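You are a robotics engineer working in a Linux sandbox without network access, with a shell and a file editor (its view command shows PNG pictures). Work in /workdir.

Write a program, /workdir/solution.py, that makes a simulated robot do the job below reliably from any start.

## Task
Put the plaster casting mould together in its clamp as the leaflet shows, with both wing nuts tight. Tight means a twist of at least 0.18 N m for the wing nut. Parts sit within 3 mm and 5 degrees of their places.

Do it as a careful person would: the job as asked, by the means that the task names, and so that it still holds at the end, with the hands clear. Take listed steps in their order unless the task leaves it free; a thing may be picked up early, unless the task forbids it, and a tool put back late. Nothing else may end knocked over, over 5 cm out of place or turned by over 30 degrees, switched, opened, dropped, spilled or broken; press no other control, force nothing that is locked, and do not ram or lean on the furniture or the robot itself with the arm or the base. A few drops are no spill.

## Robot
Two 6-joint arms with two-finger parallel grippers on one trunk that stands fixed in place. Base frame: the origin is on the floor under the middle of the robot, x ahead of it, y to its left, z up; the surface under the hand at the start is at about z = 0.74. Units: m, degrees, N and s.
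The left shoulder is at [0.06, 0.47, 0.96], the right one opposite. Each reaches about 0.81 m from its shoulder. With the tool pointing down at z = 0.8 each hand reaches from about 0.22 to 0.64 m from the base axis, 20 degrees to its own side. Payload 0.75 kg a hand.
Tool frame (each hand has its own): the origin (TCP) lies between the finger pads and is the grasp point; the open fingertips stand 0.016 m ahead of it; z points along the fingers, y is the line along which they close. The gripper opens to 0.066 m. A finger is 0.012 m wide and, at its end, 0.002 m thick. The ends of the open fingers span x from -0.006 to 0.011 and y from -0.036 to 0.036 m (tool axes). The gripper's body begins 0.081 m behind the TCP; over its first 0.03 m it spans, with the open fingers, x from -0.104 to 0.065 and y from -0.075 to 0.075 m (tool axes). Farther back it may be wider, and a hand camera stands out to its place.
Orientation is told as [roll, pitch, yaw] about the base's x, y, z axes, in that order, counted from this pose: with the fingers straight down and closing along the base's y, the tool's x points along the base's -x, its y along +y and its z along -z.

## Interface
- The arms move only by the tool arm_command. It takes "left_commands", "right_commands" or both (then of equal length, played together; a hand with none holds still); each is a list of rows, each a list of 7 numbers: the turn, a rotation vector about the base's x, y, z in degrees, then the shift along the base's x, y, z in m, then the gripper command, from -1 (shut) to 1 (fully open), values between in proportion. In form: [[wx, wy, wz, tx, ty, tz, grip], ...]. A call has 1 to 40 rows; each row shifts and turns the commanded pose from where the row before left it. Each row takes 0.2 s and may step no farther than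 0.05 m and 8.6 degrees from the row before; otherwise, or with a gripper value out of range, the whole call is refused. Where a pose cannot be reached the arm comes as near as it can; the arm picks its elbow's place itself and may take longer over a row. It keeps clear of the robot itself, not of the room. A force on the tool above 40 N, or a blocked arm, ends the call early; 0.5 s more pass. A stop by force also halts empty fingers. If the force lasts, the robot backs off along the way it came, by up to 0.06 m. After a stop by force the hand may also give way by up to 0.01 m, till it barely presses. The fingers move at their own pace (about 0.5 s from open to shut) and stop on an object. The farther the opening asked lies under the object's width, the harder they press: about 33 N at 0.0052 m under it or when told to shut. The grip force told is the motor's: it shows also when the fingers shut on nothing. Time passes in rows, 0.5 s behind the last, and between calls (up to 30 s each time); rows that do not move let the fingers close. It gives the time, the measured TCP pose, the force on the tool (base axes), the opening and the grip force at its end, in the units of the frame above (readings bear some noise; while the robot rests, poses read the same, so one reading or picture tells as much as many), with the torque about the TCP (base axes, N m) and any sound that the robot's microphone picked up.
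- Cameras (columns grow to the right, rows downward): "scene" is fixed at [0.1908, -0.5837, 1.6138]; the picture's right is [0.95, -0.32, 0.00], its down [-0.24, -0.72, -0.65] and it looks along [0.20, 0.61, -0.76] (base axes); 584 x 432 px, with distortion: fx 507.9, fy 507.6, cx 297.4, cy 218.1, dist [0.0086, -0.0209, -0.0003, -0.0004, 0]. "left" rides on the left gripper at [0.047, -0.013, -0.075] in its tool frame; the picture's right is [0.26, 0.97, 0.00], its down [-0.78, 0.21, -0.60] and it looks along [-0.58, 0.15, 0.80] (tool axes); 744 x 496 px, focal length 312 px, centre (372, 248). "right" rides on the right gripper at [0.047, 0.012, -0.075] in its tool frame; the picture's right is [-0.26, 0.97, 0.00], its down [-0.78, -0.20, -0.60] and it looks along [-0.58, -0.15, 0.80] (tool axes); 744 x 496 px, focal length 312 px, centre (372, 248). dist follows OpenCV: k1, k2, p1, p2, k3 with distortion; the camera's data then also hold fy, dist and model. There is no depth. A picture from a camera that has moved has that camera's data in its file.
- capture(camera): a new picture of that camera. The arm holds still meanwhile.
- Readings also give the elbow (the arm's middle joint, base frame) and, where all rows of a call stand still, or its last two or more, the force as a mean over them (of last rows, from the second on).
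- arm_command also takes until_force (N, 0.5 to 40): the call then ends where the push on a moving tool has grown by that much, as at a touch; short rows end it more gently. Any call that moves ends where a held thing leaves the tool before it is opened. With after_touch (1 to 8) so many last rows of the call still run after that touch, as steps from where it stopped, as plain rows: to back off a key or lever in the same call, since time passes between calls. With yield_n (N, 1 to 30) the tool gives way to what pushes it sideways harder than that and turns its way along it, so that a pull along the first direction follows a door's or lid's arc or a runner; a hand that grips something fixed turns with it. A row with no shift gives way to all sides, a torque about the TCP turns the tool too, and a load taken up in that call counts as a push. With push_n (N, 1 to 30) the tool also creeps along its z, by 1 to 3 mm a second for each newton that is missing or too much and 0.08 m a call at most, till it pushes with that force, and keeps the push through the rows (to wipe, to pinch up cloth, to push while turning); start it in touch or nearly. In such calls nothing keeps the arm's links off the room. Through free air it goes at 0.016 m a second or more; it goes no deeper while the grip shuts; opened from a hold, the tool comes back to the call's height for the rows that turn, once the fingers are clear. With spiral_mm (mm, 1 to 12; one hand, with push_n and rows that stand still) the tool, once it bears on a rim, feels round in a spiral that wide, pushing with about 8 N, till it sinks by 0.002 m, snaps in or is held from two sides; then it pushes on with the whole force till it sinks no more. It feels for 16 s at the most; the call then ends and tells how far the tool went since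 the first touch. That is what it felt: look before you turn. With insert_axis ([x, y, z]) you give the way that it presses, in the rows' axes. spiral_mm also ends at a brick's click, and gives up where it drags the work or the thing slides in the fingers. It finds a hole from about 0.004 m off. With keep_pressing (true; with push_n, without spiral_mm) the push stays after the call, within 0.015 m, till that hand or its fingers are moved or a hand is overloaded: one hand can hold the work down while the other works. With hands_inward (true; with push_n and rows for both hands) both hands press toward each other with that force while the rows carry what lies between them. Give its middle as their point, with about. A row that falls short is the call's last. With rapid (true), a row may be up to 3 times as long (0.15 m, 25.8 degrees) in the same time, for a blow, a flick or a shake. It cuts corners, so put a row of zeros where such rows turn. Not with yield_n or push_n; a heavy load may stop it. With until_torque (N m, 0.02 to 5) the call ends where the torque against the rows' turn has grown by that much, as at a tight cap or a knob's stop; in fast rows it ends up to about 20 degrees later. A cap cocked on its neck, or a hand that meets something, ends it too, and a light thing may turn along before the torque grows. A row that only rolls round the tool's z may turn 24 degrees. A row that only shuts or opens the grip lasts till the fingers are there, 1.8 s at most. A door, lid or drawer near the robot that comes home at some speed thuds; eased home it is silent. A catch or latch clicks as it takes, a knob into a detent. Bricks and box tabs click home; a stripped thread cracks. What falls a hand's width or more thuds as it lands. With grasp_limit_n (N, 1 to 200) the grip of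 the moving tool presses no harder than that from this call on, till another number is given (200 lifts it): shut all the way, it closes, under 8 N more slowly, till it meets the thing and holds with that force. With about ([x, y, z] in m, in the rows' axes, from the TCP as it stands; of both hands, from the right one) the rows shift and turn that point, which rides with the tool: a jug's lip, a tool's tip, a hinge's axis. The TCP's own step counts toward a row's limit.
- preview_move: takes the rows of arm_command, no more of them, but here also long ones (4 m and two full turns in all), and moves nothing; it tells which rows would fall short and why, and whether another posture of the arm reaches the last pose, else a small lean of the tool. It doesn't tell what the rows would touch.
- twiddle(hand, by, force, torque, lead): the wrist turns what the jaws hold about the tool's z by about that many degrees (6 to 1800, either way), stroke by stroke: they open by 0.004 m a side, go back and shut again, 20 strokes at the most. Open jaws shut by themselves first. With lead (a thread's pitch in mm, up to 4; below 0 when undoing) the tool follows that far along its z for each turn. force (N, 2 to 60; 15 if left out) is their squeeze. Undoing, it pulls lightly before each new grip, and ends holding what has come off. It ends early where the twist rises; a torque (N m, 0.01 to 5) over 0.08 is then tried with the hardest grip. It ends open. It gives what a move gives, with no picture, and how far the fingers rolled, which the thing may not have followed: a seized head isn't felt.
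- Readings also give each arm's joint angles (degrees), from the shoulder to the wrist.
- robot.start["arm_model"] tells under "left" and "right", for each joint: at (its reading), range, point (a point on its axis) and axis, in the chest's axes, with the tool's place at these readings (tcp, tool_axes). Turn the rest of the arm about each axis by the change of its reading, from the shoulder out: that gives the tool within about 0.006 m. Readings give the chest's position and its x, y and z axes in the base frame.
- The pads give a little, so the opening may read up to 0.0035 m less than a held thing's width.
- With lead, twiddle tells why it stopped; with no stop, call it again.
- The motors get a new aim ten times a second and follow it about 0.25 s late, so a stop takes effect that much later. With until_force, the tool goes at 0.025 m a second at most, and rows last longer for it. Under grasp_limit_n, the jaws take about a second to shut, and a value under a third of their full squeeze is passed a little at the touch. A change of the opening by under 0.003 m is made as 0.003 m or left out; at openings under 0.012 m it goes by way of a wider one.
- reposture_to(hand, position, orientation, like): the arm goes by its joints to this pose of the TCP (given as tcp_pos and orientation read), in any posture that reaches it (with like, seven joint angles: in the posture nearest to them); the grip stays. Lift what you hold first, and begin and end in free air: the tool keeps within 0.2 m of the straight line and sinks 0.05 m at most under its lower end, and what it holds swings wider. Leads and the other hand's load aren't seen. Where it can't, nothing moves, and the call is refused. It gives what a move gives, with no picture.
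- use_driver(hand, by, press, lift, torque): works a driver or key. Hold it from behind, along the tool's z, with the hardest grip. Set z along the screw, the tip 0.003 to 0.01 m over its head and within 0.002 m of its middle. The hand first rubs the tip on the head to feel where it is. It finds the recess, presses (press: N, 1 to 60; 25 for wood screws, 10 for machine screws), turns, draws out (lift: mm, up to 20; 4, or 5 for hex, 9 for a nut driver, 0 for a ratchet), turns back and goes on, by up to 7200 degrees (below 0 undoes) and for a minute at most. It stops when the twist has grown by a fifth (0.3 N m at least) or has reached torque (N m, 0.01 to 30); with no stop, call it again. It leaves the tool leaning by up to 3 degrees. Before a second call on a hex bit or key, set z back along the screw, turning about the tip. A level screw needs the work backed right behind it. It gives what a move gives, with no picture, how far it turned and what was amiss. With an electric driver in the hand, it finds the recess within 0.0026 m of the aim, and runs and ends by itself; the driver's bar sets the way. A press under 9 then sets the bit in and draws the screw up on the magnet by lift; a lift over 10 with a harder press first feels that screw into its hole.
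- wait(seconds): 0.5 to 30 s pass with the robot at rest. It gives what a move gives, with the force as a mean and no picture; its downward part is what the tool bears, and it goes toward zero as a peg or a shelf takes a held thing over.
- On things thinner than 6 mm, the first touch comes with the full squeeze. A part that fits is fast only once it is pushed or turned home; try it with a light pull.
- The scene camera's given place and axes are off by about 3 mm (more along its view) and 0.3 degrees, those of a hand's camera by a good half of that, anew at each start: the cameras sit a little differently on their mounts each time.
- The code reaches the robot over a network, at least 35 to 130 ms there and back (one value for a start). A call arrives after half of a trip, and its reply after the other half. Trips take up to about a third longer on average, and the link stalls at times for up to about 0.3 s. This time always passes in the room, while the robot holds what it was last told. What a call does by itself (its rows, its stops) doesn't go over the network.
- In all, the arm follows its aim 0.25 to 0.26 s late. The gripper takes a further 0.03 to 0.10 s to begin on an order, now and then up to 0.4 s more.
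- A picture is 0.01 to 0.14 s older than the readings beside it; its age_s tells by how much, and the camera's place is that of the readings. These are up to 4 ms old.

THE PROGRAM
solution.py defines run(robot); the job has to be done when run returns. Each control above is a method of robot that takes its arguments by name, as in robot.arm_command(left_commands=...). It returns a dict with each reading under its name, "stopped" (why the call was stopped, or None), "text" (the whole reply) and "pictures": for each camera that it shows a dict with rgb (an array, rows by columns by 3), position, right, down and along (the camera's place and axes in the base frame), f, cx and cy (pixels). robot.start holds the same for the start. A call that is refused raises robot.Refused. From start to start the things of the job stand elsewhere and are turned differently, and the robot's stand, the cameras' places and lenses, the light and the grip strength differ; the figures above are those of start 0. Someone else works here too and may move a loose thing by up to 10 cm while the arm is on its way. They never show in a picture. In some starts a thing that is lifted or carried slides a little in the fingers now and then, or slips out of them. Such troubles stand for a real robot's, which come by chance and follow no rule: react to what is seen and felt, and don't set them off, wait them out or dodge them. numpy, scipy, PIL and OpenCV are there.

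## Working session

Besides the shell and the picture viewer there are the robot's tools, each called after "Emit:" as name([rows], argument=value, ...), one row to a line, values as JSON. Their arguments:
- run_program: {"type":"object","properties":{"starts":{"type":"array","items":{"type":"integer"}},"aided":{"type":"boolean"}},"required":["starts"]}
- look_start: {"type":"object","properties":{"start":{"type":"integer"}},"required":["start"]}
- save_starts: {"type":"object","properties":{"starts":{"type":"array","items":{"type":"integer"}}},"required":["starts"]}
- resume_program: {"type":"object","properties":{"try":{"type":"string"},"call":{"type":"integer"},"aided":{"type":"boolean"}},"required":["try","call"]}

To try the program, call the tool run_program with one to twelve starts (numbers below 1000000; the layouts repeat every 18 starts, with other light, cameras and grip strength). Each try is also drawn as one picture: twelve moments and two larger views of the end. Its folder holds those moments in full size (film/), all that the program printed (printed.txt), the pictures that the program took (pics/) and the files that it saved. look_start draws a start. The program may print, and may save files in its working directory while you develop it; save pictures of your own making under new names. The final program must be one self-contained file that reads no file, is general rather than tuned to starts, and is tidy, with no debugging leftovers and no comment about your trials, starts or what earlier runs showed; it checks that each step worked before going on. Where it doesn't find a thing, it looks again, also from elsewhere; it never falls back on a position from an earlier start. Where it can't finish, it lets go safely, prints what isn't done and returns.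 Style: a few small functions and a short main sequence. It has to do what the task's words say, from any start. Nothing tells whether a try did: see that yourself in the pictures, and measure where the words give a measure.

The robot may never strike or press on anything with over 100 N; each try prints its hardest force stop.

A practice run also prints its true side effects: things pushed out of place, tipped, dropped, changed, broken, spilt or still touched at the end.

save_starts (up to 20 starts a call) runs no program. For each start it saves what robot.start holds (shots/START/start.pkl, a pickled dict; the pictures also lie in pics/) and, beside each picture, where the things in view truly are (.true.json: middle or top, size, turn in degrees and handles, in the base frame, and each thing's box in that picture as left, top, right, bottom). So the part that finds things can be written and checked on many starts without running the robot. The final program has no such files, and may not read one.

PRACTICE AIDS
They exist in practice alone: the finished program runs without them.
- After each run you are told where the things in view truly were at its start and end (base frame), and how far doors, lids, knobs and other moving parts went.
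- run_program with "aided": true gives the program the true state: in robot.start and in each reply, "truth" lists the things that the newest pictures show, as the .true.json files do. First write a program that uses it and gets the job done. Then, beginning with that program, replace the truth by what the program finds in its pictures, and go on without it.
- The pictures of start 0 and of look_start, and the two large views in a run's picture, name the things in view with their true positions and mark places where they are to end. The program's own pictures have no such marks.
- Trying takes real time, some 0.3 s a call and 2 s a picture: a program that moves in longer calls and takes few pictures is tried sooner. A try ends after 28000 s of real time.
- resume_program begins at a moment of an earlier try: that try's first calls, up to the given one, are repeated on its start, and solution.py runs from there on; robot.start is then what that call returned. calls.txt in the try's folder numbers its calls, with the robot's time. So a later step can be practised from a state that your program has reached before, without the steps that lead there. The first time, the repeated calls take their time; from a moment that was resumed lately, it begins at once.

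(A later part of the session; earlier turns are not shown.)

```bash
cd /workdir; cat src/p4_cell.py src/p5_plan.py
```

```text
# ---------------------------------------------------------------- looking and moving about

KINDS = ["clamp", "leaflet", "foot", "collar", "bar", "side", "side", "side", "side", "nut", "nut"]
PARKED = np.array([65, -20, 105, 0, 95, 0])
PLAY = {"foot": flat(0.7, 0.5), "side": flat(0.4, 0.4), "collar": flat(0.5, 0.4),
        "bar": np.array([0.7, 0.7, 0.2, 0.2, 0.2, 0.4]), "nut": np.array([0.15, 0.15, 0.4, 0.2, 0.2, 6])}
SLIP = np.array([1, 0.4, 1, 1, 1.5, 1.2])


class Cell:
    """The robot and everything that it knows of its table."""

    def __init__(self, robot):
        self.robot, self.belief = robot, Belief()
        self.things = [Thing(self.belief, kind) for kind in KINDS]
        self.clamp, self.foot, self.parts = self.things[0], self.things[2], self.things[2:]
        self.margin, self.reserved = 5, []
        self.arms = [Arm(robot, self.belief, hand) for hand in SHOULDER]
        self.scene = Frame(self.belief).put(camera_pose(robot.start["pictures"]["scene"]), loose(3, 0.3))

    def capture(self, arm):
        if arm is None:
            return View(self.robot.capture(camera="scene")["pictures"]["scene"], self.scene, self.things)
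        picture = self.robot.capture(camera=arm.hand)["pictures"][arm.hand]
        arm.linkage.q = joints(arm.hand, camera_pose(picture) @ inv(arm.mount))
        if np.abs(arm.linkage.q - arm.seen_at).max() > 0.05:
            arm.tool.put(np.eye(4), loose(0.7, 0.15), arm.linkage)
            arm.linkage.drift(np.full(6, 0.06))
        arm.seen_at = arm.linkage.q
        return View(picture, arm.camera, self.things + [a.fingers for a in self.arms])

    def other(self, arm):
        return self.arms[arm is self.arms[0]]

    def look(self, arm=None, seek=()):
        """Take a picture and bring what is known up to date; search it for lost things of the kinds in seek."""
        view = self.capture(arm)
        if arm and not arm.load:
            measure(view, arm.fingers)
        for thing in sorted(view.known(), key=lambda t: t.parent is not None and not t.seat):
            if thing.kind in ("leaflet", "fingers"):
                continue
            if thing.seat:
                thing.rattle(PLAY[thing.kind])
            elif thing.parent is None and thing is not self.clamp:
                thing.nudge(1.5, 1.5)
            thing.score = measure(view, thing)
            if thing.score is not None and thing.parent is None and thing is not self.clamp:
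                thing.lost = thing.score < (NEEDED[thing.kind] if thing.lost else TRUSTED)
        moved = {t.kind for t in self.things if t.lost and t.score is not None}
        for kind in sorted(moved | set(seek), key=KINDS.index):
            search(view, [t for t in self.things if t.kind == kind and t.lost])
        return view

    def obstacles(self, but=()):
        held = [arm.load for arm in self.arms]
        return self.reserved + [(t.shape, t.pose()) for t in self.things
                                if t.anchor is not None and t not in held and t not in but]

    def room(self, arm, T, obstacles):
        """The least distance of the hand, with what it holds, from the obstacles."""
        moving = arm.body(T, max(arm.width, arm.opening))
        if arm.load:
            moving.append((arm.load.shape, T @ arm.load.local()))
        return min(clearance(*body, *obstacle) for body in moving for obstacle in obstacles + TABLE_AND_TRUNK)

    def way(self, arm, goal, level):
        """Joint readings that lead up to a level, across and down to goal."""
        legs = []
        for T in (arm.tool.pose(), goal):
            rise = max(0, level - T[2, 3])
            legs.append([arm.aim(T)] + [arm.aim(arm.within_reach(shift(z=z) @ T)).clip(*STOPS)
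                                        for z in np.linspace(0, rise, 2 + int(rise // 25))[1:] if rise])
        a, b = legs[0][-1], legs[1][-1]
        count = 2 + int((np.abs(b - a) / [3.5, 3.5, 5, 7, 7, 7]).max())
        return legs[0][1:] + list(np.linspace(a, b, count))[1:] + legs[1][-2::-1]

    def travel(self, arm, goal, margin=22):
        """Go to a pose by the lowest way that is clear, or else by the clearest."""
        arm.synchronise()
        other = self.other(arm)
        obstacles, ends = self.obstacles() + other.body(other.tool.pose(), other.opening), [arm.tool.pose(), goal]
        tight = [self.room(arm, T, obstacles) - 2 for T in ends]

        def spare(q):
            T = arm.true(q)
            needed = min(margin, *(room + 0.1 * norm(untwist(inv(E) @ T)) for room, E in zip(tight, ends)))
            return self.room(arm, T, obstacles) - needed

        best = -np.inf, None
        for level in (0, 90, 130, 170, 210, 250, 290, 340):
            path = self.way(arm, goal, level)
            least = min(0, *map(spare, path))
            best = max(best, (least - level / 200, path), key=lambda b: b[0])
            if least == 0:
                break
        path, careful = best[1], 0
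        while careful < len(path) and self.room(arm, arm.true(path[-1 - careful]), obstacles) < margin + 5:
            careful += 1
        split = len(path) - careful
        for part, pace in ((path[:split], 0.65 if arm.load else 0.9), (path[split:], 0.25)):
            if not arm.follow(part, pace):
                raise Trouble("the arm was stopped on its way")

    def park(self, but=None):
        for arm in self.arms:
            if arm is not but and np.abs(arm.linkage.q - PARKED).max() > 5:
                self.travel(arm, arm.true(PARKED))

    def look_at(self, arm, point, distance, roll=0, tilt=0, seek=()):
        """Look at a point from above, or as nearly so as the arm reaches."""
        self.park(but=arm)
        for lean in range(tilt, 70, 5):
            T = arm.viewpoint(point, distance, lean, roll)
            if arm.reaches(T) and self.room(arm, T, self.obstacles()) > 25:
                self.travel(arm, T)
                return self.look(arm, seek)
        return None

    def watch(self, arm, thing, pose, tools):
        """Bring the other hand's camera to where it best sees a thing at a pose while arm works at these tool poses."""
        watcher, points = self.other(arm), carry(pose, thing.shape.points[::7])
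        obstacles = self.obstacles(but=[thing]) + [body for T in tools for body in arm.body(T, arm.opening)]
        best, watcher.opening = (np.inf, None), WIDEST
        for distance, tilt, swing in product((230, 270, 320, 380), (25, 40, 55), (-30, -15, 0, 15, 30)):
            T = watcher.viewpoint(carry(pose, thing.shape.centre) * [1, 1, 0.8], distance, tilt, swing=swing)
            cost = distance / 100 + ((tilt - 40) / 25) ** 2 + (swing / 50) ** 2
            if cost < best[0] and watcher.reaches(T) and self.room(watcher, T, obstacles) > 28:
                eye = (T @ watcher.mount)[:3, 3]
                hidden = cast(obstacles, eye, unit(points - eye))[0] < norm(points - eye, axis=1) - 2
                best = min(best, (cost + 4 * hidden.mean(), T), key=lambda b: b[0])
        if best[1] is not None:
            self.travel(watcher, best[1])

    def nearest_arm(self, point):
        return min(self.arms, key=lambda arm: norm(SHOULDER[arm.hand] - point))

    def find(self, things):
        """Look for lost things with the scene camera, then with the hands: at any leads, and all over the table."""
        def missing():
            return {thing.kind for thing in things if thing.lost}

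        def visits(lead):
            return sum(norm(lead.place - place) < 40 for place in visited)

        if not missing():
            return
        leads, visited = [Lead(0.7, t.kind, t.middle()) for t in things if t.lost and t.anchor is not None], []
        leads += [Lead(0.36, None, np.array([x, y, 0])) for y in (-150, -400, 100, 350, 550) for x in (400, 620)]
        self.park()
        view = self.look(seek=missing())
        while missing() and len(visited) < 26:
            found = [thing.middle() for thing in self.parts if not thing.lost]
            leads = [lead for lead in leads + (view.leads if view else [])
                     if not lead.kind or lead.kind in missing() and all(norm(lead.place - p) > 25 for p in found)]
            lead = max(leads, key=lambda lead: lead.score - 0.2 * visits(lead))
            distance, roll = min(330, 170 + 1.5 * SHAPES[lead.kind or "clamp"].radius), (0, 70, -70)[visits(lead) % 3]
            view = self.look_at(self.nearest_arm(lead.place), lead.place, distance, roll, 10, missing())
            visited.append(lead.place)
            for thing in things:
                thing.fell |= thing.lost and thing.anchor is not None and len(visited) > 1
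        for thing in things:
            if thing.lost:
                thing.put(None, FIRM)

    def survey(self):
        """Find the clamp, calibrate both arms on it, and find the parts."""
        self.park()
        self.look(seek=KINDS)
        self.find([self.clamp])
        if self.clamp.lost:
            raise Trouble("the clamp was not found")
        for arm in self.arms:
            good = 0
            for distance, roll, tilt in ((380, 0, 0), (320, 50, 0), (300, -50, 20), (350, 90, 0), (330, -20, 10)):
                if good < 3 and self.look_at(arm, self.clamp.pose()[:3, 3], distance, roll, tilt, seek=KINDS):
                    good += (self.clamp.score or 0) >= TRUSTED
        self.find(self.parts)


# ---------------------------------------------------------------- choosing grasps

BACK_OFF, REGRASP, DEAD_END, SHORTLIST = 45, 2.5, 40, 40
Pinch = namedtuple("Pinch", "place direction width opening cost slant lean past", defaults=(0, 0, 0, 0))
PINCHES = {
    "foot": [Pinch((0, 0, 15), a, 42, 62, past=5) for a in range(0, 180, 15)],
    "side": [Pinch((0, 37, z), 0, 16, 36, cost, slant=40, lean=20) for z, cost in ((53, 0), (58, 1.5))],
    "collar": [Pinch(carry(turn("z", a), np.array([0, 43, 8.5])), a, 24, 44, slant=30) for a in range(0, 360, 90)],
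    "bar": [Pinch((0, y, 3), 90, 50, 66, (y / 30) ** 2, slant=16) for y in range(-60, 61, 15)]
    + [Pinch((x, 0, 3), 90, 10, 24, cost=5, lean=20) for x in (-20, 20)],
    "nut": [Pinch((0, 0, 7), 0, 38, 58, slant=20, lean=15, past=5)]
    + [Pinch((0, 0, 2.5), a, 18, 52, cost=2, lean=10, past=7) for a in range(60, 121, 5)]
    + [Pinch((0, y, 10), 90, 4, 22, cost=3, slant=24, lean=10, past=5) for y in (-17, 17)],
    "lying nut": [Pinch((12, 0, 1), 0, 38, 52, slant=24, past=5)],
}


class Grasp:
    """The tool tilts about the line of the jaws. To reach far it may also slant or lean; the part then gives way."""

    def __init__(self, pinch, rest, flip, tilt, slant, lean):
        self.width, self.tilt, self.slant, self.lean = pinch.width, tilt, slant, lean
        self.opening = min(WIDEST, round(pinch.opening + (abs(slant) + abs(lean)) * (pinch.width > 10) / 2))
        x, y, z = pinch.place
        z = max(z, min(z, 2.5) + self.opening / 2 * abs(np.sin(np.radians(lean)))) + 5.5 * abs(np.sin(np.radians(tilt)))
        self.at = inv(rest) @ shift(x, y, z) @ turn("z", pinch.direction + flip)
        self.firm = slant == 0 and abs(lean) <= 5 and pinch.width > 5
        self.awkward = (max(0, abs(tilt) - 30) / 8) ** 2 + pinch.cost  # What it costs more to seat a part so.
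        self.cost = pinch.cost + (tilt / 30) ** 2 + abs(slant) / 4 + abs(lean) / 3
        self.past = pinch.past * np.sin(np.radians(tilt))  # Tilted fingers reach past the middle of a round part.
        self.pose = self.skewed(1)

    def skewed(self, share):
        return (self.at @ turn("z", share * self.slant) @ shift(x=-self.past)
                @ turn("x", share * self.lean) @ turn("y", self.tilt) @ DOWN @ shift(*-TIP))


@lru_cache(None)
def grasps(kind):
    rest = FALLEN["nut"][0] if kind == "lying nut" else np.eye(4)
    return [Grasp(pinch, rest, *angles) for pinch in PINCHES[kind] for angles in product(
        (0, 180), range(-55, 56, 5), np.unique(np.linspace(-pinch.slant, pinch.slant, 9)), range(-pinch.lean, pinch.lean + 1, 5))]


class Target:
    """Where a part may go, the cost of going there, and how high above it a part that misses would land."""

    def __init__(self, local, cost, step=None, base=None):
        self.local, self.cost, self.step, self.base = local, cost, step, base
        self.rim, self.outward = (step.rim, step.outward) if step else (0, 0)

    def pose(self, height=0, outward=0):
        return shift(z=height) @ (self.base.pose() if self.base else np.eye(4)) @ self.local @ shift(y=outward)

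    def above(self):
        return self.pose(self.rim + 16, 2 * self.outward)

    def opening(self, width):
        """How far the fingers open to let go here; a part that leans needs room to right itself."""
        return min(WIDEST, round(width + 12 + 2 * np.degrees(np.arccos(min(1, self.local[2, 2])))))


def strain(arm, tools, above, wary=1):
    """What it costs an arm to work at these tool poses and at those above them; infinite if it can't."""
    q = arm.aim(tools)
    stretch = np.maximum(*(norm(wrist(arm.hand, T), axis=-1) for T in (tools, above)))
    fine = (stretch < REACH - 2) & ((q > LIMITS[0]) & (q < LIMITS[1])).all(-1)
    cost = wary * (np.maximum(0, stretch - 575) / 20) ** 2 + (q[..., 3] / 90) ** 2 + (q[..., 5] / 130) ** 4 + (20 / q[..., 4]) ** 2
    return np.where(fine, cost, np.inf)


def take_costs(arm, poses, grasp):
    return strain(arm, poses @ grasp, shift(z=20) @ poses @ grasp)


def put_costs(arm, targets, tools):
    """For each target and each of these grasps, the cost of putting the part there; it may turn a little in the hand."""
    poses, above = (np.array(column)[:, None] @ tools for column in zip(*((t.pose(), t.above()) for t in targets)))
    return strain(arm, poses, above, wary=3) + [[t.cost] for t in targets]


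def fits(cell, arm, thing, T, opening):
    """Whether the opened hand has room at T and on its way there."""
    obstacles = cell.obstacles(but=[thing]) + TABLE_AND_TRUNK
    return all(clearance(*body, *obstacle) > cell.margin for back in (5, BACK_OFF)
               for body in arm.body(T @ shift(z=-back), opening) for obstacle in obstacles)


def can_take(cell, arm, thing, grasp):
    return (clearance(gripper(grasp.opening - 5, arm.hand), grasp.pose, thing.shape, np.eye(4)) > -0.1
            and fits(cell, arm, thing, thing.pose() @ grasp.pose, grasp.opening))


def cheapest(table, allowed, count=1):
    """The indices of the lowest finite entries of a table that are allowed."""
    order = np.argsort(table, None)[:min(15 * SHORTLIST, np.isfinite(table).sum())]
    return list(islice((i for i in zip(*np.unravel_index(order, table.shape)) if allowed(*i)), count))


def free_spots(cell, thing, seats):
    """Targets on the table; the best are those from which a part can be taken to a seat with a new grasp."""
    firm = [g for g in grasps(thing.kind) if g.firm]
    table = np.array([put_costs(arm, seats, np.array([g.pose for g in firm])) + [g.cost + g.awkward for g in firm]
                      for arm in cell.arms])
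    endings = cheapest(table, lambda a, s, g: fits(
        cell, cell.arms[a], thing, seats[s].pose() @ firm[g].pose, seats[s].opening(firm[g].width)), SHORTLIST)
    poses = np.array([shift(x, y) @ turn("z", yaw) @ shift(*-thing.shape.centre[:2]) for x in range(320, 620, 55)
                      for y in range(-400, 401, 50) for yaw in range(0, SYMMETRY[thing.kind], 30)])
    onward = np.min([np.full(len(poses), DEAD_END)] + [
        table[a, s, g] + take_costs(cell.arms[a], poses, firm[g].pose) for a, s, g in endings], 0)
    obstacles = cell.obstacles(but=[thing])
    return [Target(T, REGRASP + cost) for T, cost in zip(poses, onward)
            if carry(T, thing.shape.sole)[:, 0].min() > 280
            and all(clearance(thing.shape, T, *obstacle) >= 30 for obstacle in obstacles)]


def best_target(cell, arm, thing, tool, width, targets):
    """The cheapest target for a part in this grasp, with its cost."""
    table = put_costs(arm, targets, tool[None])[:, 0] if targets else np.zeros(0)
    for (t,) in cheapest(table, lambda t: fits(cell, arm, thing, targets[t].pose() @ tool, targets[t].opening(width))):
        return table[t], targets[t]
    return np.inf, None


Move = namedtuple("Move", "cost thing arm grasp targets", defaults=(np.inf, None, None, None, None))


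def discourage(move):
    """Make moves like one that has failed dearer."""
    move.thing.failures[move.arm] += 1
    for grasp in grasps(move.thing.kind):
        grasp.cost += grasp.width == move.grasp.width and abs(grasp.tilt - move.grasp.tilt) <= 10


def access(cell, thing):
    """The least cost of taking a part at all."""
    options = grasps(thing.kind)
    table = np.array([take_costs(arm, thing.pose(), np.array([g.pose for g in options])) + [g.cost for g in options]
                      for arm in cell.arms])
    return min([np.inf] + [table[i] for i in cheapest(table, lambda a, g: can_take(cell, cell.arms[a], thing, options[g]))])


def best_move(cell, thing, targets):
    """The cheapest way to take a part to one of the targets."""
    best, seating = Move(), any(t.step for t in targets)
    usable = [g for g in grasps("lying " * bool(tipped(thing.pose())) + thing.kind) if g.firm or not seating]
    tools = np.array([g.pose for g in usable])
    for arm in cell.arms if targets else ():
        taking = take_costs(arm, thing.pose(), tools) + [g.cost + seating * g.awkward for g in usable] + thing.failures[arm]
        least = taking + (put_costs(arm, targets, tools).min(0) if seating else min(t.cost for t in targets))
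        for (g,) in cheapest(least, lambda g: can_take(cell, arm, thing, usable[g]), SHORTLIST):
            if least[g] < best.cost:
                cost = taking[g] + best_target(cell, arm, thing, tools[g], usable[g].width, targets)[0]
                best = Move(cost, thing, arm, usable[g], targets) if cost < best.cost else best
    return best


def plan(cell, things, seats):
    """The best next move of one of the things: to a seat, or to a spot where it can be grasped better; if any."""
    for cell.margin in (5, 3, 1):
        moves = [best_move(cell, thing, seats) for thing in things]
        if min(move.cost for move in moves) > REGRASP + 2:
            moves += [best_move(cell, thing, free_spots(cell, thing, seats)) for thing in things]
        best = min(moves, key=lambda move: move.cost)
        if best.cost < DEAD_END:
            return best
    return None
```

```bash
cd /workdir; cat src/p6_handle.py
```

```text
# ---------------------------------------------------------------- picking and placing

COLLAR_Z = FOOT_FLOOR + SIDE_HEIGHT - RECESS
BAR_Z = BOARD_TOP + COLLAR_Z + COLLAR_HEIGHT
THREAD_Z = ROD_TOP - 7.2
Step = namedtuple("Step", "name kind pose rim outward leans", defaults=(0, (0,)))
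STEPS = [
    Step("foot", "foot", shift(z=BOARD_TOP), RECESS),
    Step("back side", "side", shift(z=FOOT_FLOOR) @ turn("z", -90), RECESS, 5, leans=range(0, 13, 3)),
    Step("left side", "side", shift(z=FOOT_FLOOR), RECESS, 5),
    Step("right side", "side", shift(z=FOOT_FLOOR) @ turn("z", 180), RECESS, 5),
    Step("front side", "side", shift(z=FOOT_FLOOR) @ turn("z", 90), RECESS, 6),
    Step("collar", "collar", shift(z=COLLAR_Z), RECESS),
    Step("bar", "bar", shift(z=BAR_Z), ROD_TOP - BAR_Z),
    Step("left wing nut", "nut", shift(0, ROD_Y, THREAD_Z), ROD_TOP - THREAD_Z),
    Step("right wing nut", "nut", shift(0, -ROD_Y, THREAD_Z), ROD_TOP - THREAD_Z),
]
MOULD = Shape(square(56, 56, BOARD_TOP, BAR_Z, PLASTER), box(-25, 25, -103, 103, BAR_Z, BAR_Z + BAR_HEIGHT), step=5)
FINGERTIPS = TIP + [[0, 10, 0], [0, -10, 0]]


def seats(cell, step):
    """The poses in which a part may go into its place. The sides and the collar go by the foot."""
    base = cell.foot if step.kind in ("side", "collar") else cell.clamp
    heel = shift(*SHAPES[step.kind].sole[0])
    return [Target(step.pose @ turn("z", yaw) @ heel @ turn("x", lean) @ inv(heel), lean / 2, step, base)
            for yaw in range(0, 360, 15 if step.kind == "nut" else SYMMETRY[step.kind]) for lean in step.leans]


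def seated(cell, step):
    """The part that is in a step's place, if any."""
    return next((thing for thing in cell.parts if thing.seat is step), None)


def undone(cell):
    return [step for step in STEPS if not seated(cell, step)]


def spots_for(cell, thing):
    """Free spots on the table, rated for the next step that needs such a part."""
    return free_spots(cell, thing, seats(cell, next(step for step in undone(cell) if step.kind == thing.kind)))


def offsets(thing, pose):
    """How far the corners of a part's sole lie from where they would be at a pose."""
    return carry(thing.pose(), thing.shape.sole) - carry(pose, thing.shape.sole)


def check_hold(cell, arm, watched=False, poses=()):
    """See how the part lies in the hand, with the other hand's camera too if it watches; it may have slid or turned."""
    thing = arm.load
    fingertips = inv(thing.local()) @ shift(*TIP)
    thing.drift(SLIP / 2, fingertips)
    views = [cell.look(eye) for eye in [arm] + [cell.other(arm)] * watched]
    tool, obstacles = arm.tool.pose(), cell.obstacles() + TABLE_AND_TRUNK
    up = tool[2, :3]
    moves = [np.r_[-way * up, 0, 0, 0] for way in (0, -5, 5, 10)] + [
        np.r_[0, 0, 0, angle * axis] for angle in (-7, 7) for axis in (up, np.eye(3)[1])]
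    for _ in range(3):
        rivals = [shift(*TIP) @ twist(move) @ shift(*-TIP) @ thing.local() for move in moves] + list(poses)
        rivals = [T for T in rivals if all(clearance(thing.shape, tool @ T, *obstacle) > -4 for obstacle in obstacles)]
        if not measure_from(views, thing, rivals, 2 * SLIP, fingertips):
            break


def close_in(cell, arm, thing, tool):
    """Bring the open fingers round a part, to a pose in its frame; gives whether they got there."""
    thing.origin = thing.pose()
    cell.park(but=arm)
    cell.travel(arm, arm.within_reach(thing.origin @ tool @ shift(z=-BACK_OFF)))
    for back, tolerance in ((22, 2.5), (0, 1.5)):
        cell.look(arm)
        if thing.lost or norm(offsets(thing, thing.origin), axis=1).max() > 15:
            raise Trouble(f"the {thing.kind} is not where it was")
        if not arm.settle(arm.within_reach(thing.pose() @ tool @ shift(z=-back)), FINGERTIPS, tolerance):
            return False
    return True


def back_off(arm):
    arm.slide(arm.within_reach(arm.tool.pose() @ shift(z=-BACK_OFF)))


def pick(cell, move):
    """Take a part and lift it; if it isn't held as it should be, let it go again where it stood."""
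    arm, thing, grasp = move.arm, move.thing, move.grasp
    arm.opening = grasp.opening
    if close_in(cell, arm, thing, grasp.pose):
        arm.grip(0)
    if not arm.opening and abs(arm.width - grasp.width) <= 7 and arm.width > 0.8:
        down = arm.tool.pose()
        arm.load = thing.put(inv(down) @ thing.pose(), loose(2, 2), arm.tool)
        arm.slide(arm.within_reach(shift(z=25) @ down))
        check_hold(cell, arm, poses=[] if grasp.firm else [inv(grasp.skewed(share)) for share in (0.5, 0)])
        if thing.score > 0.35 and norm(carry(thing.local() @ grasp.pose, TIP) - TIP) < 10:
            return
        arm.slide(down)
        arm.load = None
        thing.lay(thing.origin, 4, 4)
    arm.grip(grasp.opening)
    back_off(arm)
    cell.look(arm)
    raise Trouble(f"the fingers did not get a good hold of the {thing.kind}")


def insert(cell, arm, target):
    """Bring the held part down into its place, unless it has turned in the hand so that this is out of reach.

    A side is drawn in against the foot's boss, which centres it. The bar and the nuts may feel for the rods.
    """
    thing, rim, outward = arm.load, target.rim, target.outward
    entered = rim - 2.5

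    def tool(height, outward=0):
        return target.pose(height, outward) @ inv(thing.local())

    def height():
        check_hold(cell, arm, watched=bool(target.step))
        return offsets(thing, target.pose())[:, 2].mean()

    def aside():
        return norm(offsets(thing, target.pose())[:, :2].mean(0)) > 3 + outward / 2

    for attempt in range(5):
        for lift, tolerance in ((9, 2.5), (5, 1.1 if target.step and not outward else 2)):
            height()
            if target.step and not arm.reaches(tool(rim + lift, outward)):
                return False
            arm.settle(tool(rim + lift, outward), carry(thing.local(), thing.shape.sole), tolerance)
        hovering = arm.command
        arm.slide(tool(rim + 2, outward), tool(rim + 1, -outward / 2), tool(rim - 5, -outward / 2))
        if not target.step:
            return True
        now = height()
        if now > max(1.5, rim - 6):
            circle = [turn("z", a) @ [2.5, 0, -2 - a / 60, 0] for a in range(0, 361, 45)]
            arm.slide(tool(now + 2), *[shift(*v[:3]) @ tool(now, -outward / 4) for v in circle], tool(now - 8))
            now = height()
        if now > entered and attempt and thing.kind in ("bar", "nut") and not aside():
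            arm.send(arm.rows(arm.command, 1) * 2, push_n=5, spiral_mm=4, insert_axis=[0, 0, -1])
            now = height()
        if 2.5 < now < entered and not aside():
            arm.slide(tool(-5))
            now = height()
        if abs(now) < min(entered, 4.5) and not aside():
            return True
        arm.send(arm.rows(hovering, 0.3))
        arm.slide(shift(z=8) @ arm.tool.pose())
        arm.synchronise()
    raise Trouble(f"the {thing.kind} does not go into its place")


def gone(cell, thing):
    """Whether several new viewpoints agree that a part is not in its seat."""
    scores = (thing.score for roll, arm in product((0, 70), cell.arms) if cell.look_at(arm, thing.middle(), 230, roll, 10))
    return all(score < 0.4 for score in scores if score is not None)


def check_seat(cell, arm, thing):
    """See with both cameras that a part has stayed in its seat and has knocked no side out; else they count as loose."""
    def scores(part):
        return [score for score in (agreement(view, part) for view in views) if score is not None]

    views, seat = [cell.look(eye) for eye in (arm, cell.other(arm))], thing.local()
    doubtful = [part for part in cell.parts if part.seat and part is not thing and part.kind == thing.kind == "side"
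                and max(scores(part), default=1) < 0.3]
    if min(scores(thing), default=1) < 0.7:
        nearby = [shift(z=z) @ seat for z in (0, 3, 6)]
        measure_from([view for view in views if agreement(view, thing) is not None], thing, nearby, loose(2.5, 3))
        moved = norm(offsets(thing, thing.parent.pose() @ seat), axis=1).max() > 3.5 + 5 * (thing.kind == "nut")
        if moved and thing.score >= TRUSTED and min(scores(thing)) > 0.4:
            thing.put(thing.pose(), loose(1, 1)).seat = None
        else:
            thing.put(seat, PLAY[thing.kind], thing.parent)
            doubtful += [thing] * bool(moved or thing.score < TRUSTED)
    for part in doubtful:
        if gone(cell, part):
            part.lose()


def place(cell, arm, target):
    """Put the held part down at a target, draw back and see where it is."""
    thing, step = arm.load, target.step
    down, above = (T @ inv(thing.local()) for T in (target.pose(), target.above()))
    cell.travel(arm, arm.within_reach(above))
    if step:
        cell.watch(arm, thing, target.pose(), [down, above, down @ shift(z=-BACK_OFF)])
    if not insert(cell, arm, target):
        return
    arm.load = None
    arm.grip(target.opening(arm.width))
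    if step:
        thing.put(step.pose @ upright(inv(step.pose) @ target.local), PLAY[thing.kind], target.base).seat = step
    else:
        thing.lay(upright(thing.pose()), 2, 2)
    back_off(arm)
    if step:
        check_seat(cell, arm, thing)
    else:
        cell.look(arm)


def target_for_load(cell, arm, targets):
    """The best target for the way that a part really lies in the hand, if any."""
    for cell.margin in (4, 2, 0, -3):
        target = best_target(cell, arm, arm.load, inv(arm.load.local()), arm.width, targets)[1]
        if target:
            return target
    return None


def set_down(cell):
    """Put whatever is held on a free spot of the table, or else back where it came from."""
    for arm in cell.arms:
        if arm.load:
            place(cell, arm, target_for_load(cell, arm, spots_for(cell, arm.load)) or Target(arm.load.origin, 0))


def carry_out(cell, move):
    """Pick a part and put it at one of the move's targets, or else on the table."""
    try:
        pick(cell, move)
        for _ in range(4):
            target = move.arm.load and target_for_load(cell, move.arm, move.targets)
            if target:
                place(cell, move.arm, target)
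        if move.arm.load:
            raise Trouble(f"the {move.thing.kind} has turned too far in the hand")
    except Trouble as trouble:
        print(f"Trying again, since {trouble}.")
        discourage(move)
        with suppress(Trouble):
            set_down(cell)
    cell.find([move.thing])


def hemmed_in(cell, thing):
    """Whether the finished mould would make a part much harder to take."""
    cell.margin = 5
    now, cell.reserved = access(cell, thing), [(MOULD, cell.clamp.pose())]
    later, cell.reserved = access(cell, thing), []
    return later > now + 2 * REGRASP


def fetch_early(cell):
    """Bring out the parts that the finished mould would hem in."""
    for thing, _ in product(cell.parts[1:], range(3)):
        if not thing.lost and hemmed_in(cell, thing):
            move = best_move(cell, thing, spots_for(cell, thing))
            if move.cost < DEAD_END:
                carry_out(cell, move)


def assemble(cell):
    """Work through the leaflet, always at the first step that isn't done."""
    tries = Counter()
    while undone(cell):
        step = undone(cell)[0]
        tries[step.name] += 1
        if tries[step.name] > 18:
            raise Trouble(f"the {step.name} could not be put in place")
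        parts = [thing for thing in cell.parts if thing.kind == step.kind and not thing.seat]
        if all(thing.lost for thing in parts):
            cell.find(parts)
        found = [thing for thing in parts if not thing.lost]
        standing = [thing for thing in found if not tipped(thing.pose())]
        move = standing and plan(cell, standing, seats(cell, step))
        if move:
            carry_out(cell, move)
        elif not any(rescue(cell, thing) for thing in sorted(found, key=standing.__contains__)):
            raise Trouble(f"the {step.kind} " + ("is out of reach" if found else "was not found"))
```

```bash
cd /workdir; cat src/p6z_tipped.py src/p7_nuts.py src/p8_main.py
```

```text
# ---------------------------------------------------------------- parts that have fallen awkwardly

PRESS, HOVER, HANDY = 11, 4, 5
Stroke = namedtuple("Stroke", "cost arm path opening", defaults=(np.inf, None, None, None))


def stroke(cell, thing, T, options):
    """Of several strokes at a part that lies at T, the cheapest that an arm has the reach and the room for."""
    def allowed(a, k):
        arm, (_, _, path, opening) = cell.arms[a], options[k]
        return (all(clearance(fingers(opening), path[0] @ shift(z=-back), thing.shape, T) > 1 for back in (0, 22))
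                and all(fits(cell, arm, thing, tool, opening) for tool in path))

    paths = np.array([option.path for option in options])
    table = np.array([take_costs(arm, paths, np.eye(4)).mean(1) + [option.cost for option in options] for arm in cell.arms])
    for a, k in cheapest(table, allowed):
        return options[k]._replace(cost=table[a, k], arm=cell.arms[a])
    return Stroke()


def raising(cell, side, T):
    """How to set one open fingertip on a lying side, close to its sole, with the other one lower and beyond it."""
    on_back = T[2, 1] < 0
    edge = shift(y=44.8 if on_back else 15.6)
    standing = T @ edge @ turn("x", 90 if on_back else -85) @ inv(edge)
    if abs(T[2, 1]) < 0.98 or any(clearance(side.shape, standing, *body) < 10 for body in cell.obstacles(but=[side])):
        return Stroke()
    x, y, z = carry(T, np.array([0, 22.8 if on_back else 44.8, 5]))
    options = []
    for slope, lean, flip in product((19, 26), range(-40, 41, 10), (1, -1)):
        opening = min(WIDEST, round((19 if on_back else 23) / np.sin(np.radians(slope))))
        tool = (shift(x, y, z + HOVER + 4 * abs(np.sin(np.radians(lean)))) @ turn("z", bearing(T[:3, 2])) @ turn("y", -slope)
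                @ turn("x", lean) @ turn("z", 90 * flip) @ DOWN @ shift(y=flip * (opening / 2 + 1)) @ shift(*-TIP))
        options.append(Stroke((slope - 19) / 2 + (lean / 20) ** 2, None, [tool, tool @ shift(z=-30)], opening))
    return stroke(cell, side, T, options)


def roll_up(cell, side, best):
    """Stand up a side, which is too big to grasp when it lies: a fingertip presses on it and, as it shuts, rolls it over its edge."""
    arm, tool = best.arm, inv(side.pose()) @ best.path[0]
    arm.opening = best.opening
    if close_in(cell, arm, side, tool):
        hovering, T = arm.command, side.pose() @ tool
        ahead = -unit(side.pose()[:3, 2] * [1, 1, 0])
        arm.press(shift(z=-HOVER) @ T, ahead * max(0, 20 * abs(T[2, 1]) - 6) - [0, 0, PRESS])
        arm.grip(0)
        arm.send(arm.rows(hovering, 0.15))
    arm.follow([arm.aim(arm.within_reach(arm.tool.pose() @ shift(z=-back))) for back in (15, 30, 50, 70)], 0.2)


def pushes(cell, thing):
    """Ways of fingertips that push a part along the table into free room, each with the pose in which it leaves the part."""
    T, obstacles = thing.pose(), cell.obstacles(but=[thing])
    middle = thing.middle()
    under = shift(*middle[:2]) @ turn("z", bearing(T[:3, 2 if tipped(T) else 0]))
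    points = carry(inv(under) @ T, thing.shape.points)
    half, room = points.max(0), min(12, *(clearance(thing.shape, T, *obstacle) - 1 for obstacle in obstacles))
    for face, share, skew in product(range(4), (-0.7, -0.35, 0, 0.35, 0.7), (-20, 0, 20)):
        contact = turn("z", 90 * face) @ shift(half[face % 2] + 4, share * half[1 - face % 2], points[:, 2].min() + 8)
        point, push = contact[:3, 3], -(contact @ turn("z", skew))[:3, 0]
        step = twist(10 * np.r_[push, 0, 0, np.degrees(np.cross(point, push)[2]) / (0.5 * half[:2] @ half[:2])])
        way, at = [np.r_[carry(under @ contact, np.array([18, 0, 0])), 0], np.r_[carry(under, point), 0]], under
        for k in range(1, 13):
            at = at @ step
            way.append(np.r_[carry(at, point), k * bearing(step[:, 0])])
            end = at @ inv(under) @ T
            if at[0, 3] < min(310, middle[0]) or any(clearance(thing.shape, end, *body) < room for body in obstacles):
                break
            if k % 2:
                yield np.array(way), end


def sweeping(cell, thing, way):
    """The stroke that takes the shut fingertips along a way, given as rows of a point and a turn."""
    heading = bearing(way[0, :3] - SHOULDER[cell.nearest_arm(way[0, :3]).hand])
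    return stroke(cell, thing, thing.pose(), [Stroke((tilt / 30) ** 2, None, [
        shift(x, y, z) @ turn("z", heading) @ turn("y", -tilt) @ turn("z", roll + turned) @ DOWN @ shift(*-TIP)
        for x, y, z, turned in way], 0) for tilt in range(0, 56, 11) for roll in (0, -90, 90, 180)])


def toppling(cell, side):
    """The push that lays a side on its two ridges if it is balanced on one mitre."""
    T = side.pose()
    if not 0.6 < T[2, 1] < 0.8:
        return Stroke()
    top, outward = carry(T, np.array([np.sign(T[2, 0]) * 25, 44.8, 35])), unit(T[:3, 1] * [1, 1, 0])
    return sweeping(cell, side, np.array([np.r_[top + outward * way, 0] for way in (18, 0, -15, -30)]))


def shoving(cell, thing, now):
    """The push after which a part is clearly easier to raise or to take than now, if any."""
    def hardship(T):
        astray = 30 + norm(spots - carry(T, thing.shape.centre)[:2], axis=1).min(initial=300) / 10
        return min(astray, raising(cell, thing, T).cost) if thing.kind == "side" and tipped(T) else astray

    spots = np.array([spot.local[:2, 3] for spot in spots_for(cell, thing)]).reshape(-1, 2)
    now = min(now, hardship(thing.pose()))
    ranked = sorted(((hardship(end) + len(way) / 8, way) for way, end in pushes(cell, thing)), key=lambda option: option[0])
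    strokes = (sweeping(cell, thing, way) for cost, way in ranked if cost < now - 1)
    return next((s for s in strokes if s.arm), Stroke())


def shove(cell, thing, best):
    arm, path = best.arm, inv(thing.pose()) @ best.path
    arm.opening = 0
    if close_in(cell, arm, thing, path[0]):
        path = thing.pose() @ path
        arm.follow([arm.aim(T) for T in path], 0.15)
        thing.put(shift(*(path[-1] - path[1])[:2, 3] * 0.8) @ thing.pose(), FIRM)
        arm.slide(path[-2])
    back_off(arm)


def rescue(cell, thing):
    """Make a part that can't be taken to its place as it lies easier to take; gives whether there was a way."""
    cell.margin = 3
    if thing.kind == "nut" and tipped(thing.pose()) and raise_nut(cell, thing):
        return True
    rolling = pushing = Stroke()
    if thing.kind == "side" and tipped(thing.pose()):
        rolling, pushing = raising(cell, thing, thing.pose()), toppling(cell, thing)
    if rolling.cost > HANDY and not pushing.arm:
        pushing = shoving(cell, thing, rolling.cost)
    if not (pushing.arm or rolling.arm):
        return False
    try:
        shove(cell, thing, pushing) if pushing.arm else roll_up(cell, thing, rolling)
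    except Trouble as trouble:
        print(f"Trying again, since {trouble}.")
    thing.lose()
    cell.find([thing])
    return True


def raise_nut(cell, nut):
    """Take a nut by its wing tips and turn it upright, or lay it where that can be done; gives whether there was a way."""
    spots = spots_for(cell, nut)
    targets = [Target(spot.local @ shift(z=9.6 * abs(np.sin(np.radians(lean)))) @ turn("y", lean), spot.cost / 4 + abs(lean) / 10)
               for spot in spots for lean in range(-30, 31, 15)]
    poses = np.array([spot.local @ turn("z", flip) @ FALLEN["nut"][0] for spot in spots for flip in (0, 180)])
    turning = [g for g in grasps("lying nut") if g.firm and g.pose[2, 2] < -0.2]
    table = np.array([[take_costs(arm, poses, g.pose) + g.cost for g in turning] for arm in cell.arms])
    targets += [Target(poses[p], 15 + table[a, g, p]) for a, g, p in cheapest(
        table, lambda a, g, p: fits(cell, cell.arms[a], nut, poses[p] @ turning[g].pose, WIDEST), SHORTLIST)]
    move = best_move(cell, nut, targets)
    if move.arm:
        carry_out(cell, move)
    return bool(move.arm)


# ---------------------------------------------------------------- the wing nuts

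PITCH, PUSHING, PRISED, PASSING = 1.25, 22, 26, 52
PIVOT = np.array([[0, 0, TIP[2]]])
LAST_ROLL, BACKLASH = 165, 35
NEARLY_DOWN, SNUG, TIGHT = 1.5, 0.3, 0.5


class Spanner:
    """Turns a wing nut by pushing on its wings with both fingertips, which works with a tilted hand too."""

    def __init__(self, cell, nut):
        self.cell, self.nut = cell, nut
        for self.tilt, self.arm in product(range(4, 50, 3), cell.arms):
            if np.isfinite(strain(self.arm, self.pose(), self.pose(raised=True))):
                break
        else:
            raise Trouble(f"the {nut.seat.name} is out of reach")
        cell.park(but=self.arm)
        self.arm.opening = PASSING
        cell.travel(self.arm, self.pose(raised=True))
        self.look()

    def look(self):
        """See where the nut is; it may have turned by any angle."""
        view, nut = self.cell.look(self.arm), self.nut
        if (nut.score or 1) < 0.7:
            measure_from([view], nut, [nut.local() @ turn("z", a) for a in range(0, 180, 15)], PLAY["nut"])

    def pose(self, roll=0, raised=False):
        point = self.nut.pose()[:3, 3] + [0, 0, 6 + self.tilt / 12 + raised * (20 + 0.4 * self.tilt)]
        return (shift(*point) @ turn("z", bearing(point - SHOULDER[self.arm.hand])) @ turn("y", -self.tilt) @ DOWN
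                @ turn("z", roll) @ shift(*-PIVOT[0]))

    def roll(self):
        return SIGNS[self.arm.hand][5] * self.arm.linkage.q[5]

    def roll_to(self, roll, **options):
        goal = np.r_[self.arm.command[:5], SIGNS[self.arm.hand][5] * roll]
        self.arm.send(self.arm.rows(goal, 1), **options)

    def torque(self):
        return -self.arm.tool.pose()[:3, 2] @ self.arm.reply[self.arm.hand + "_torque"]

    def gap(self):
        """How high the nut stands above the bar."""
        return self.nut.local()[2, 3] - BAR_Z - BAR_HEIGHT

    def engage(self):
        """Set the fingertips between the wings; gives the roll at which they will meet them."""
        wings = bearing(inv(self.pose())[:3, :3] @ self.nut.pose()[:3, 1]) - 90
        first = (wings + 90 + LAST_ROLL - 5) % 180 - LAST_ROLL + 5
        self.roll_to(first)
        self.arm.settle(self.pose(first), PIVOT, 1.3)
        self.arm.grip(PUSHING)
        return first + BACKLASH

    def release(self, met):
        """Rise clear of the wings and see where the nut has got to."""
        turned = max(0, self.roll() - met)
        self.nut.put(self.nut.local() @ turn("z", -turned) @ shift(z=-PITCH * turned / 360), PLAY["nut"], self.cell.clamp)
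        self.arm.opening = PASSING
        self.arm.slide(self.pose(self.roll() - 8, raised=True))
        self.arm.synchronise()
        self.look()

    def run_down(self):
        """Spin the nut down till it almost touches the bar; any further, it would tip the bar."""
        for _ in range(24):
            if self.gap() < NEARLY_DOWN + 0.15:
                return
            met = self.engage()
            self.roll_to(min(LAST_ROLL, met + 360 * (self.gap() - NEARLY_DOWN) / PITCH), until_torque=SNUG)
            self.release(met)
        raise Trouble(f"the {self.nut.seat.name} does not run down its thread")

    def tighten(self, torque):
        """Turn in small steps till the nut holds out against a torque."""
        for _ in range(10):
            met, held = self.engage(), False
            for roll in np.arange(met - 5, LAST_ROLL, 10):
                self.roll_to(roll, until_torque=2 * TIGHT)
                stopped = self.arm.reply["stopped"] or ""
                held = self.torque() > torque or "torque" in stopped or self.arm.width > PRISED
                if held or stopped:
                    break
            self.release(met)
            if held and self.gap() < NEARLY_DOWN:
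                return
        raise Trouble(f"the {self.nut.seat.name} does not get tight")


def fasten(cell):
    """Run both nuts down, then tighten them in turn, so that the bar stays level."""
    left, right = (seated(cell, step) for step in STEPS[-2:])
    for nut in (left, right):
        Spanner(cell, nut).run_down()
    for nut, torque in ((right, SNUG), (left, TIGHT), (right, TIGHT), (left, TIGHT)):
        Spanner(cell, nut).tighten(torque)


# ---------------------------------------------------------------- the job

def withdraw(cell):
    """Put down whatever is held and take both hands out of the way."""
    for action in (set_down, Cell.park):
        try:
            action(cell)
        except Trouble as trouble:
            print(f"While withdrawing, {trouble}.")


def run(robot):
    cell = Cell(robot)
    try:
        cell.survey()
        fetch_early(cell)
        assemble(cell)
        fasten(cell)
        print("The mould is together and both wing nuts are tight.")
    except Trouble as trouble:
        missing = [step.name for step in undone(cell)]
        print(f"Stopped: {trouble}. Not done: {', '.join(missing + ['tightening'])}.")
    withdraw(cell)
```

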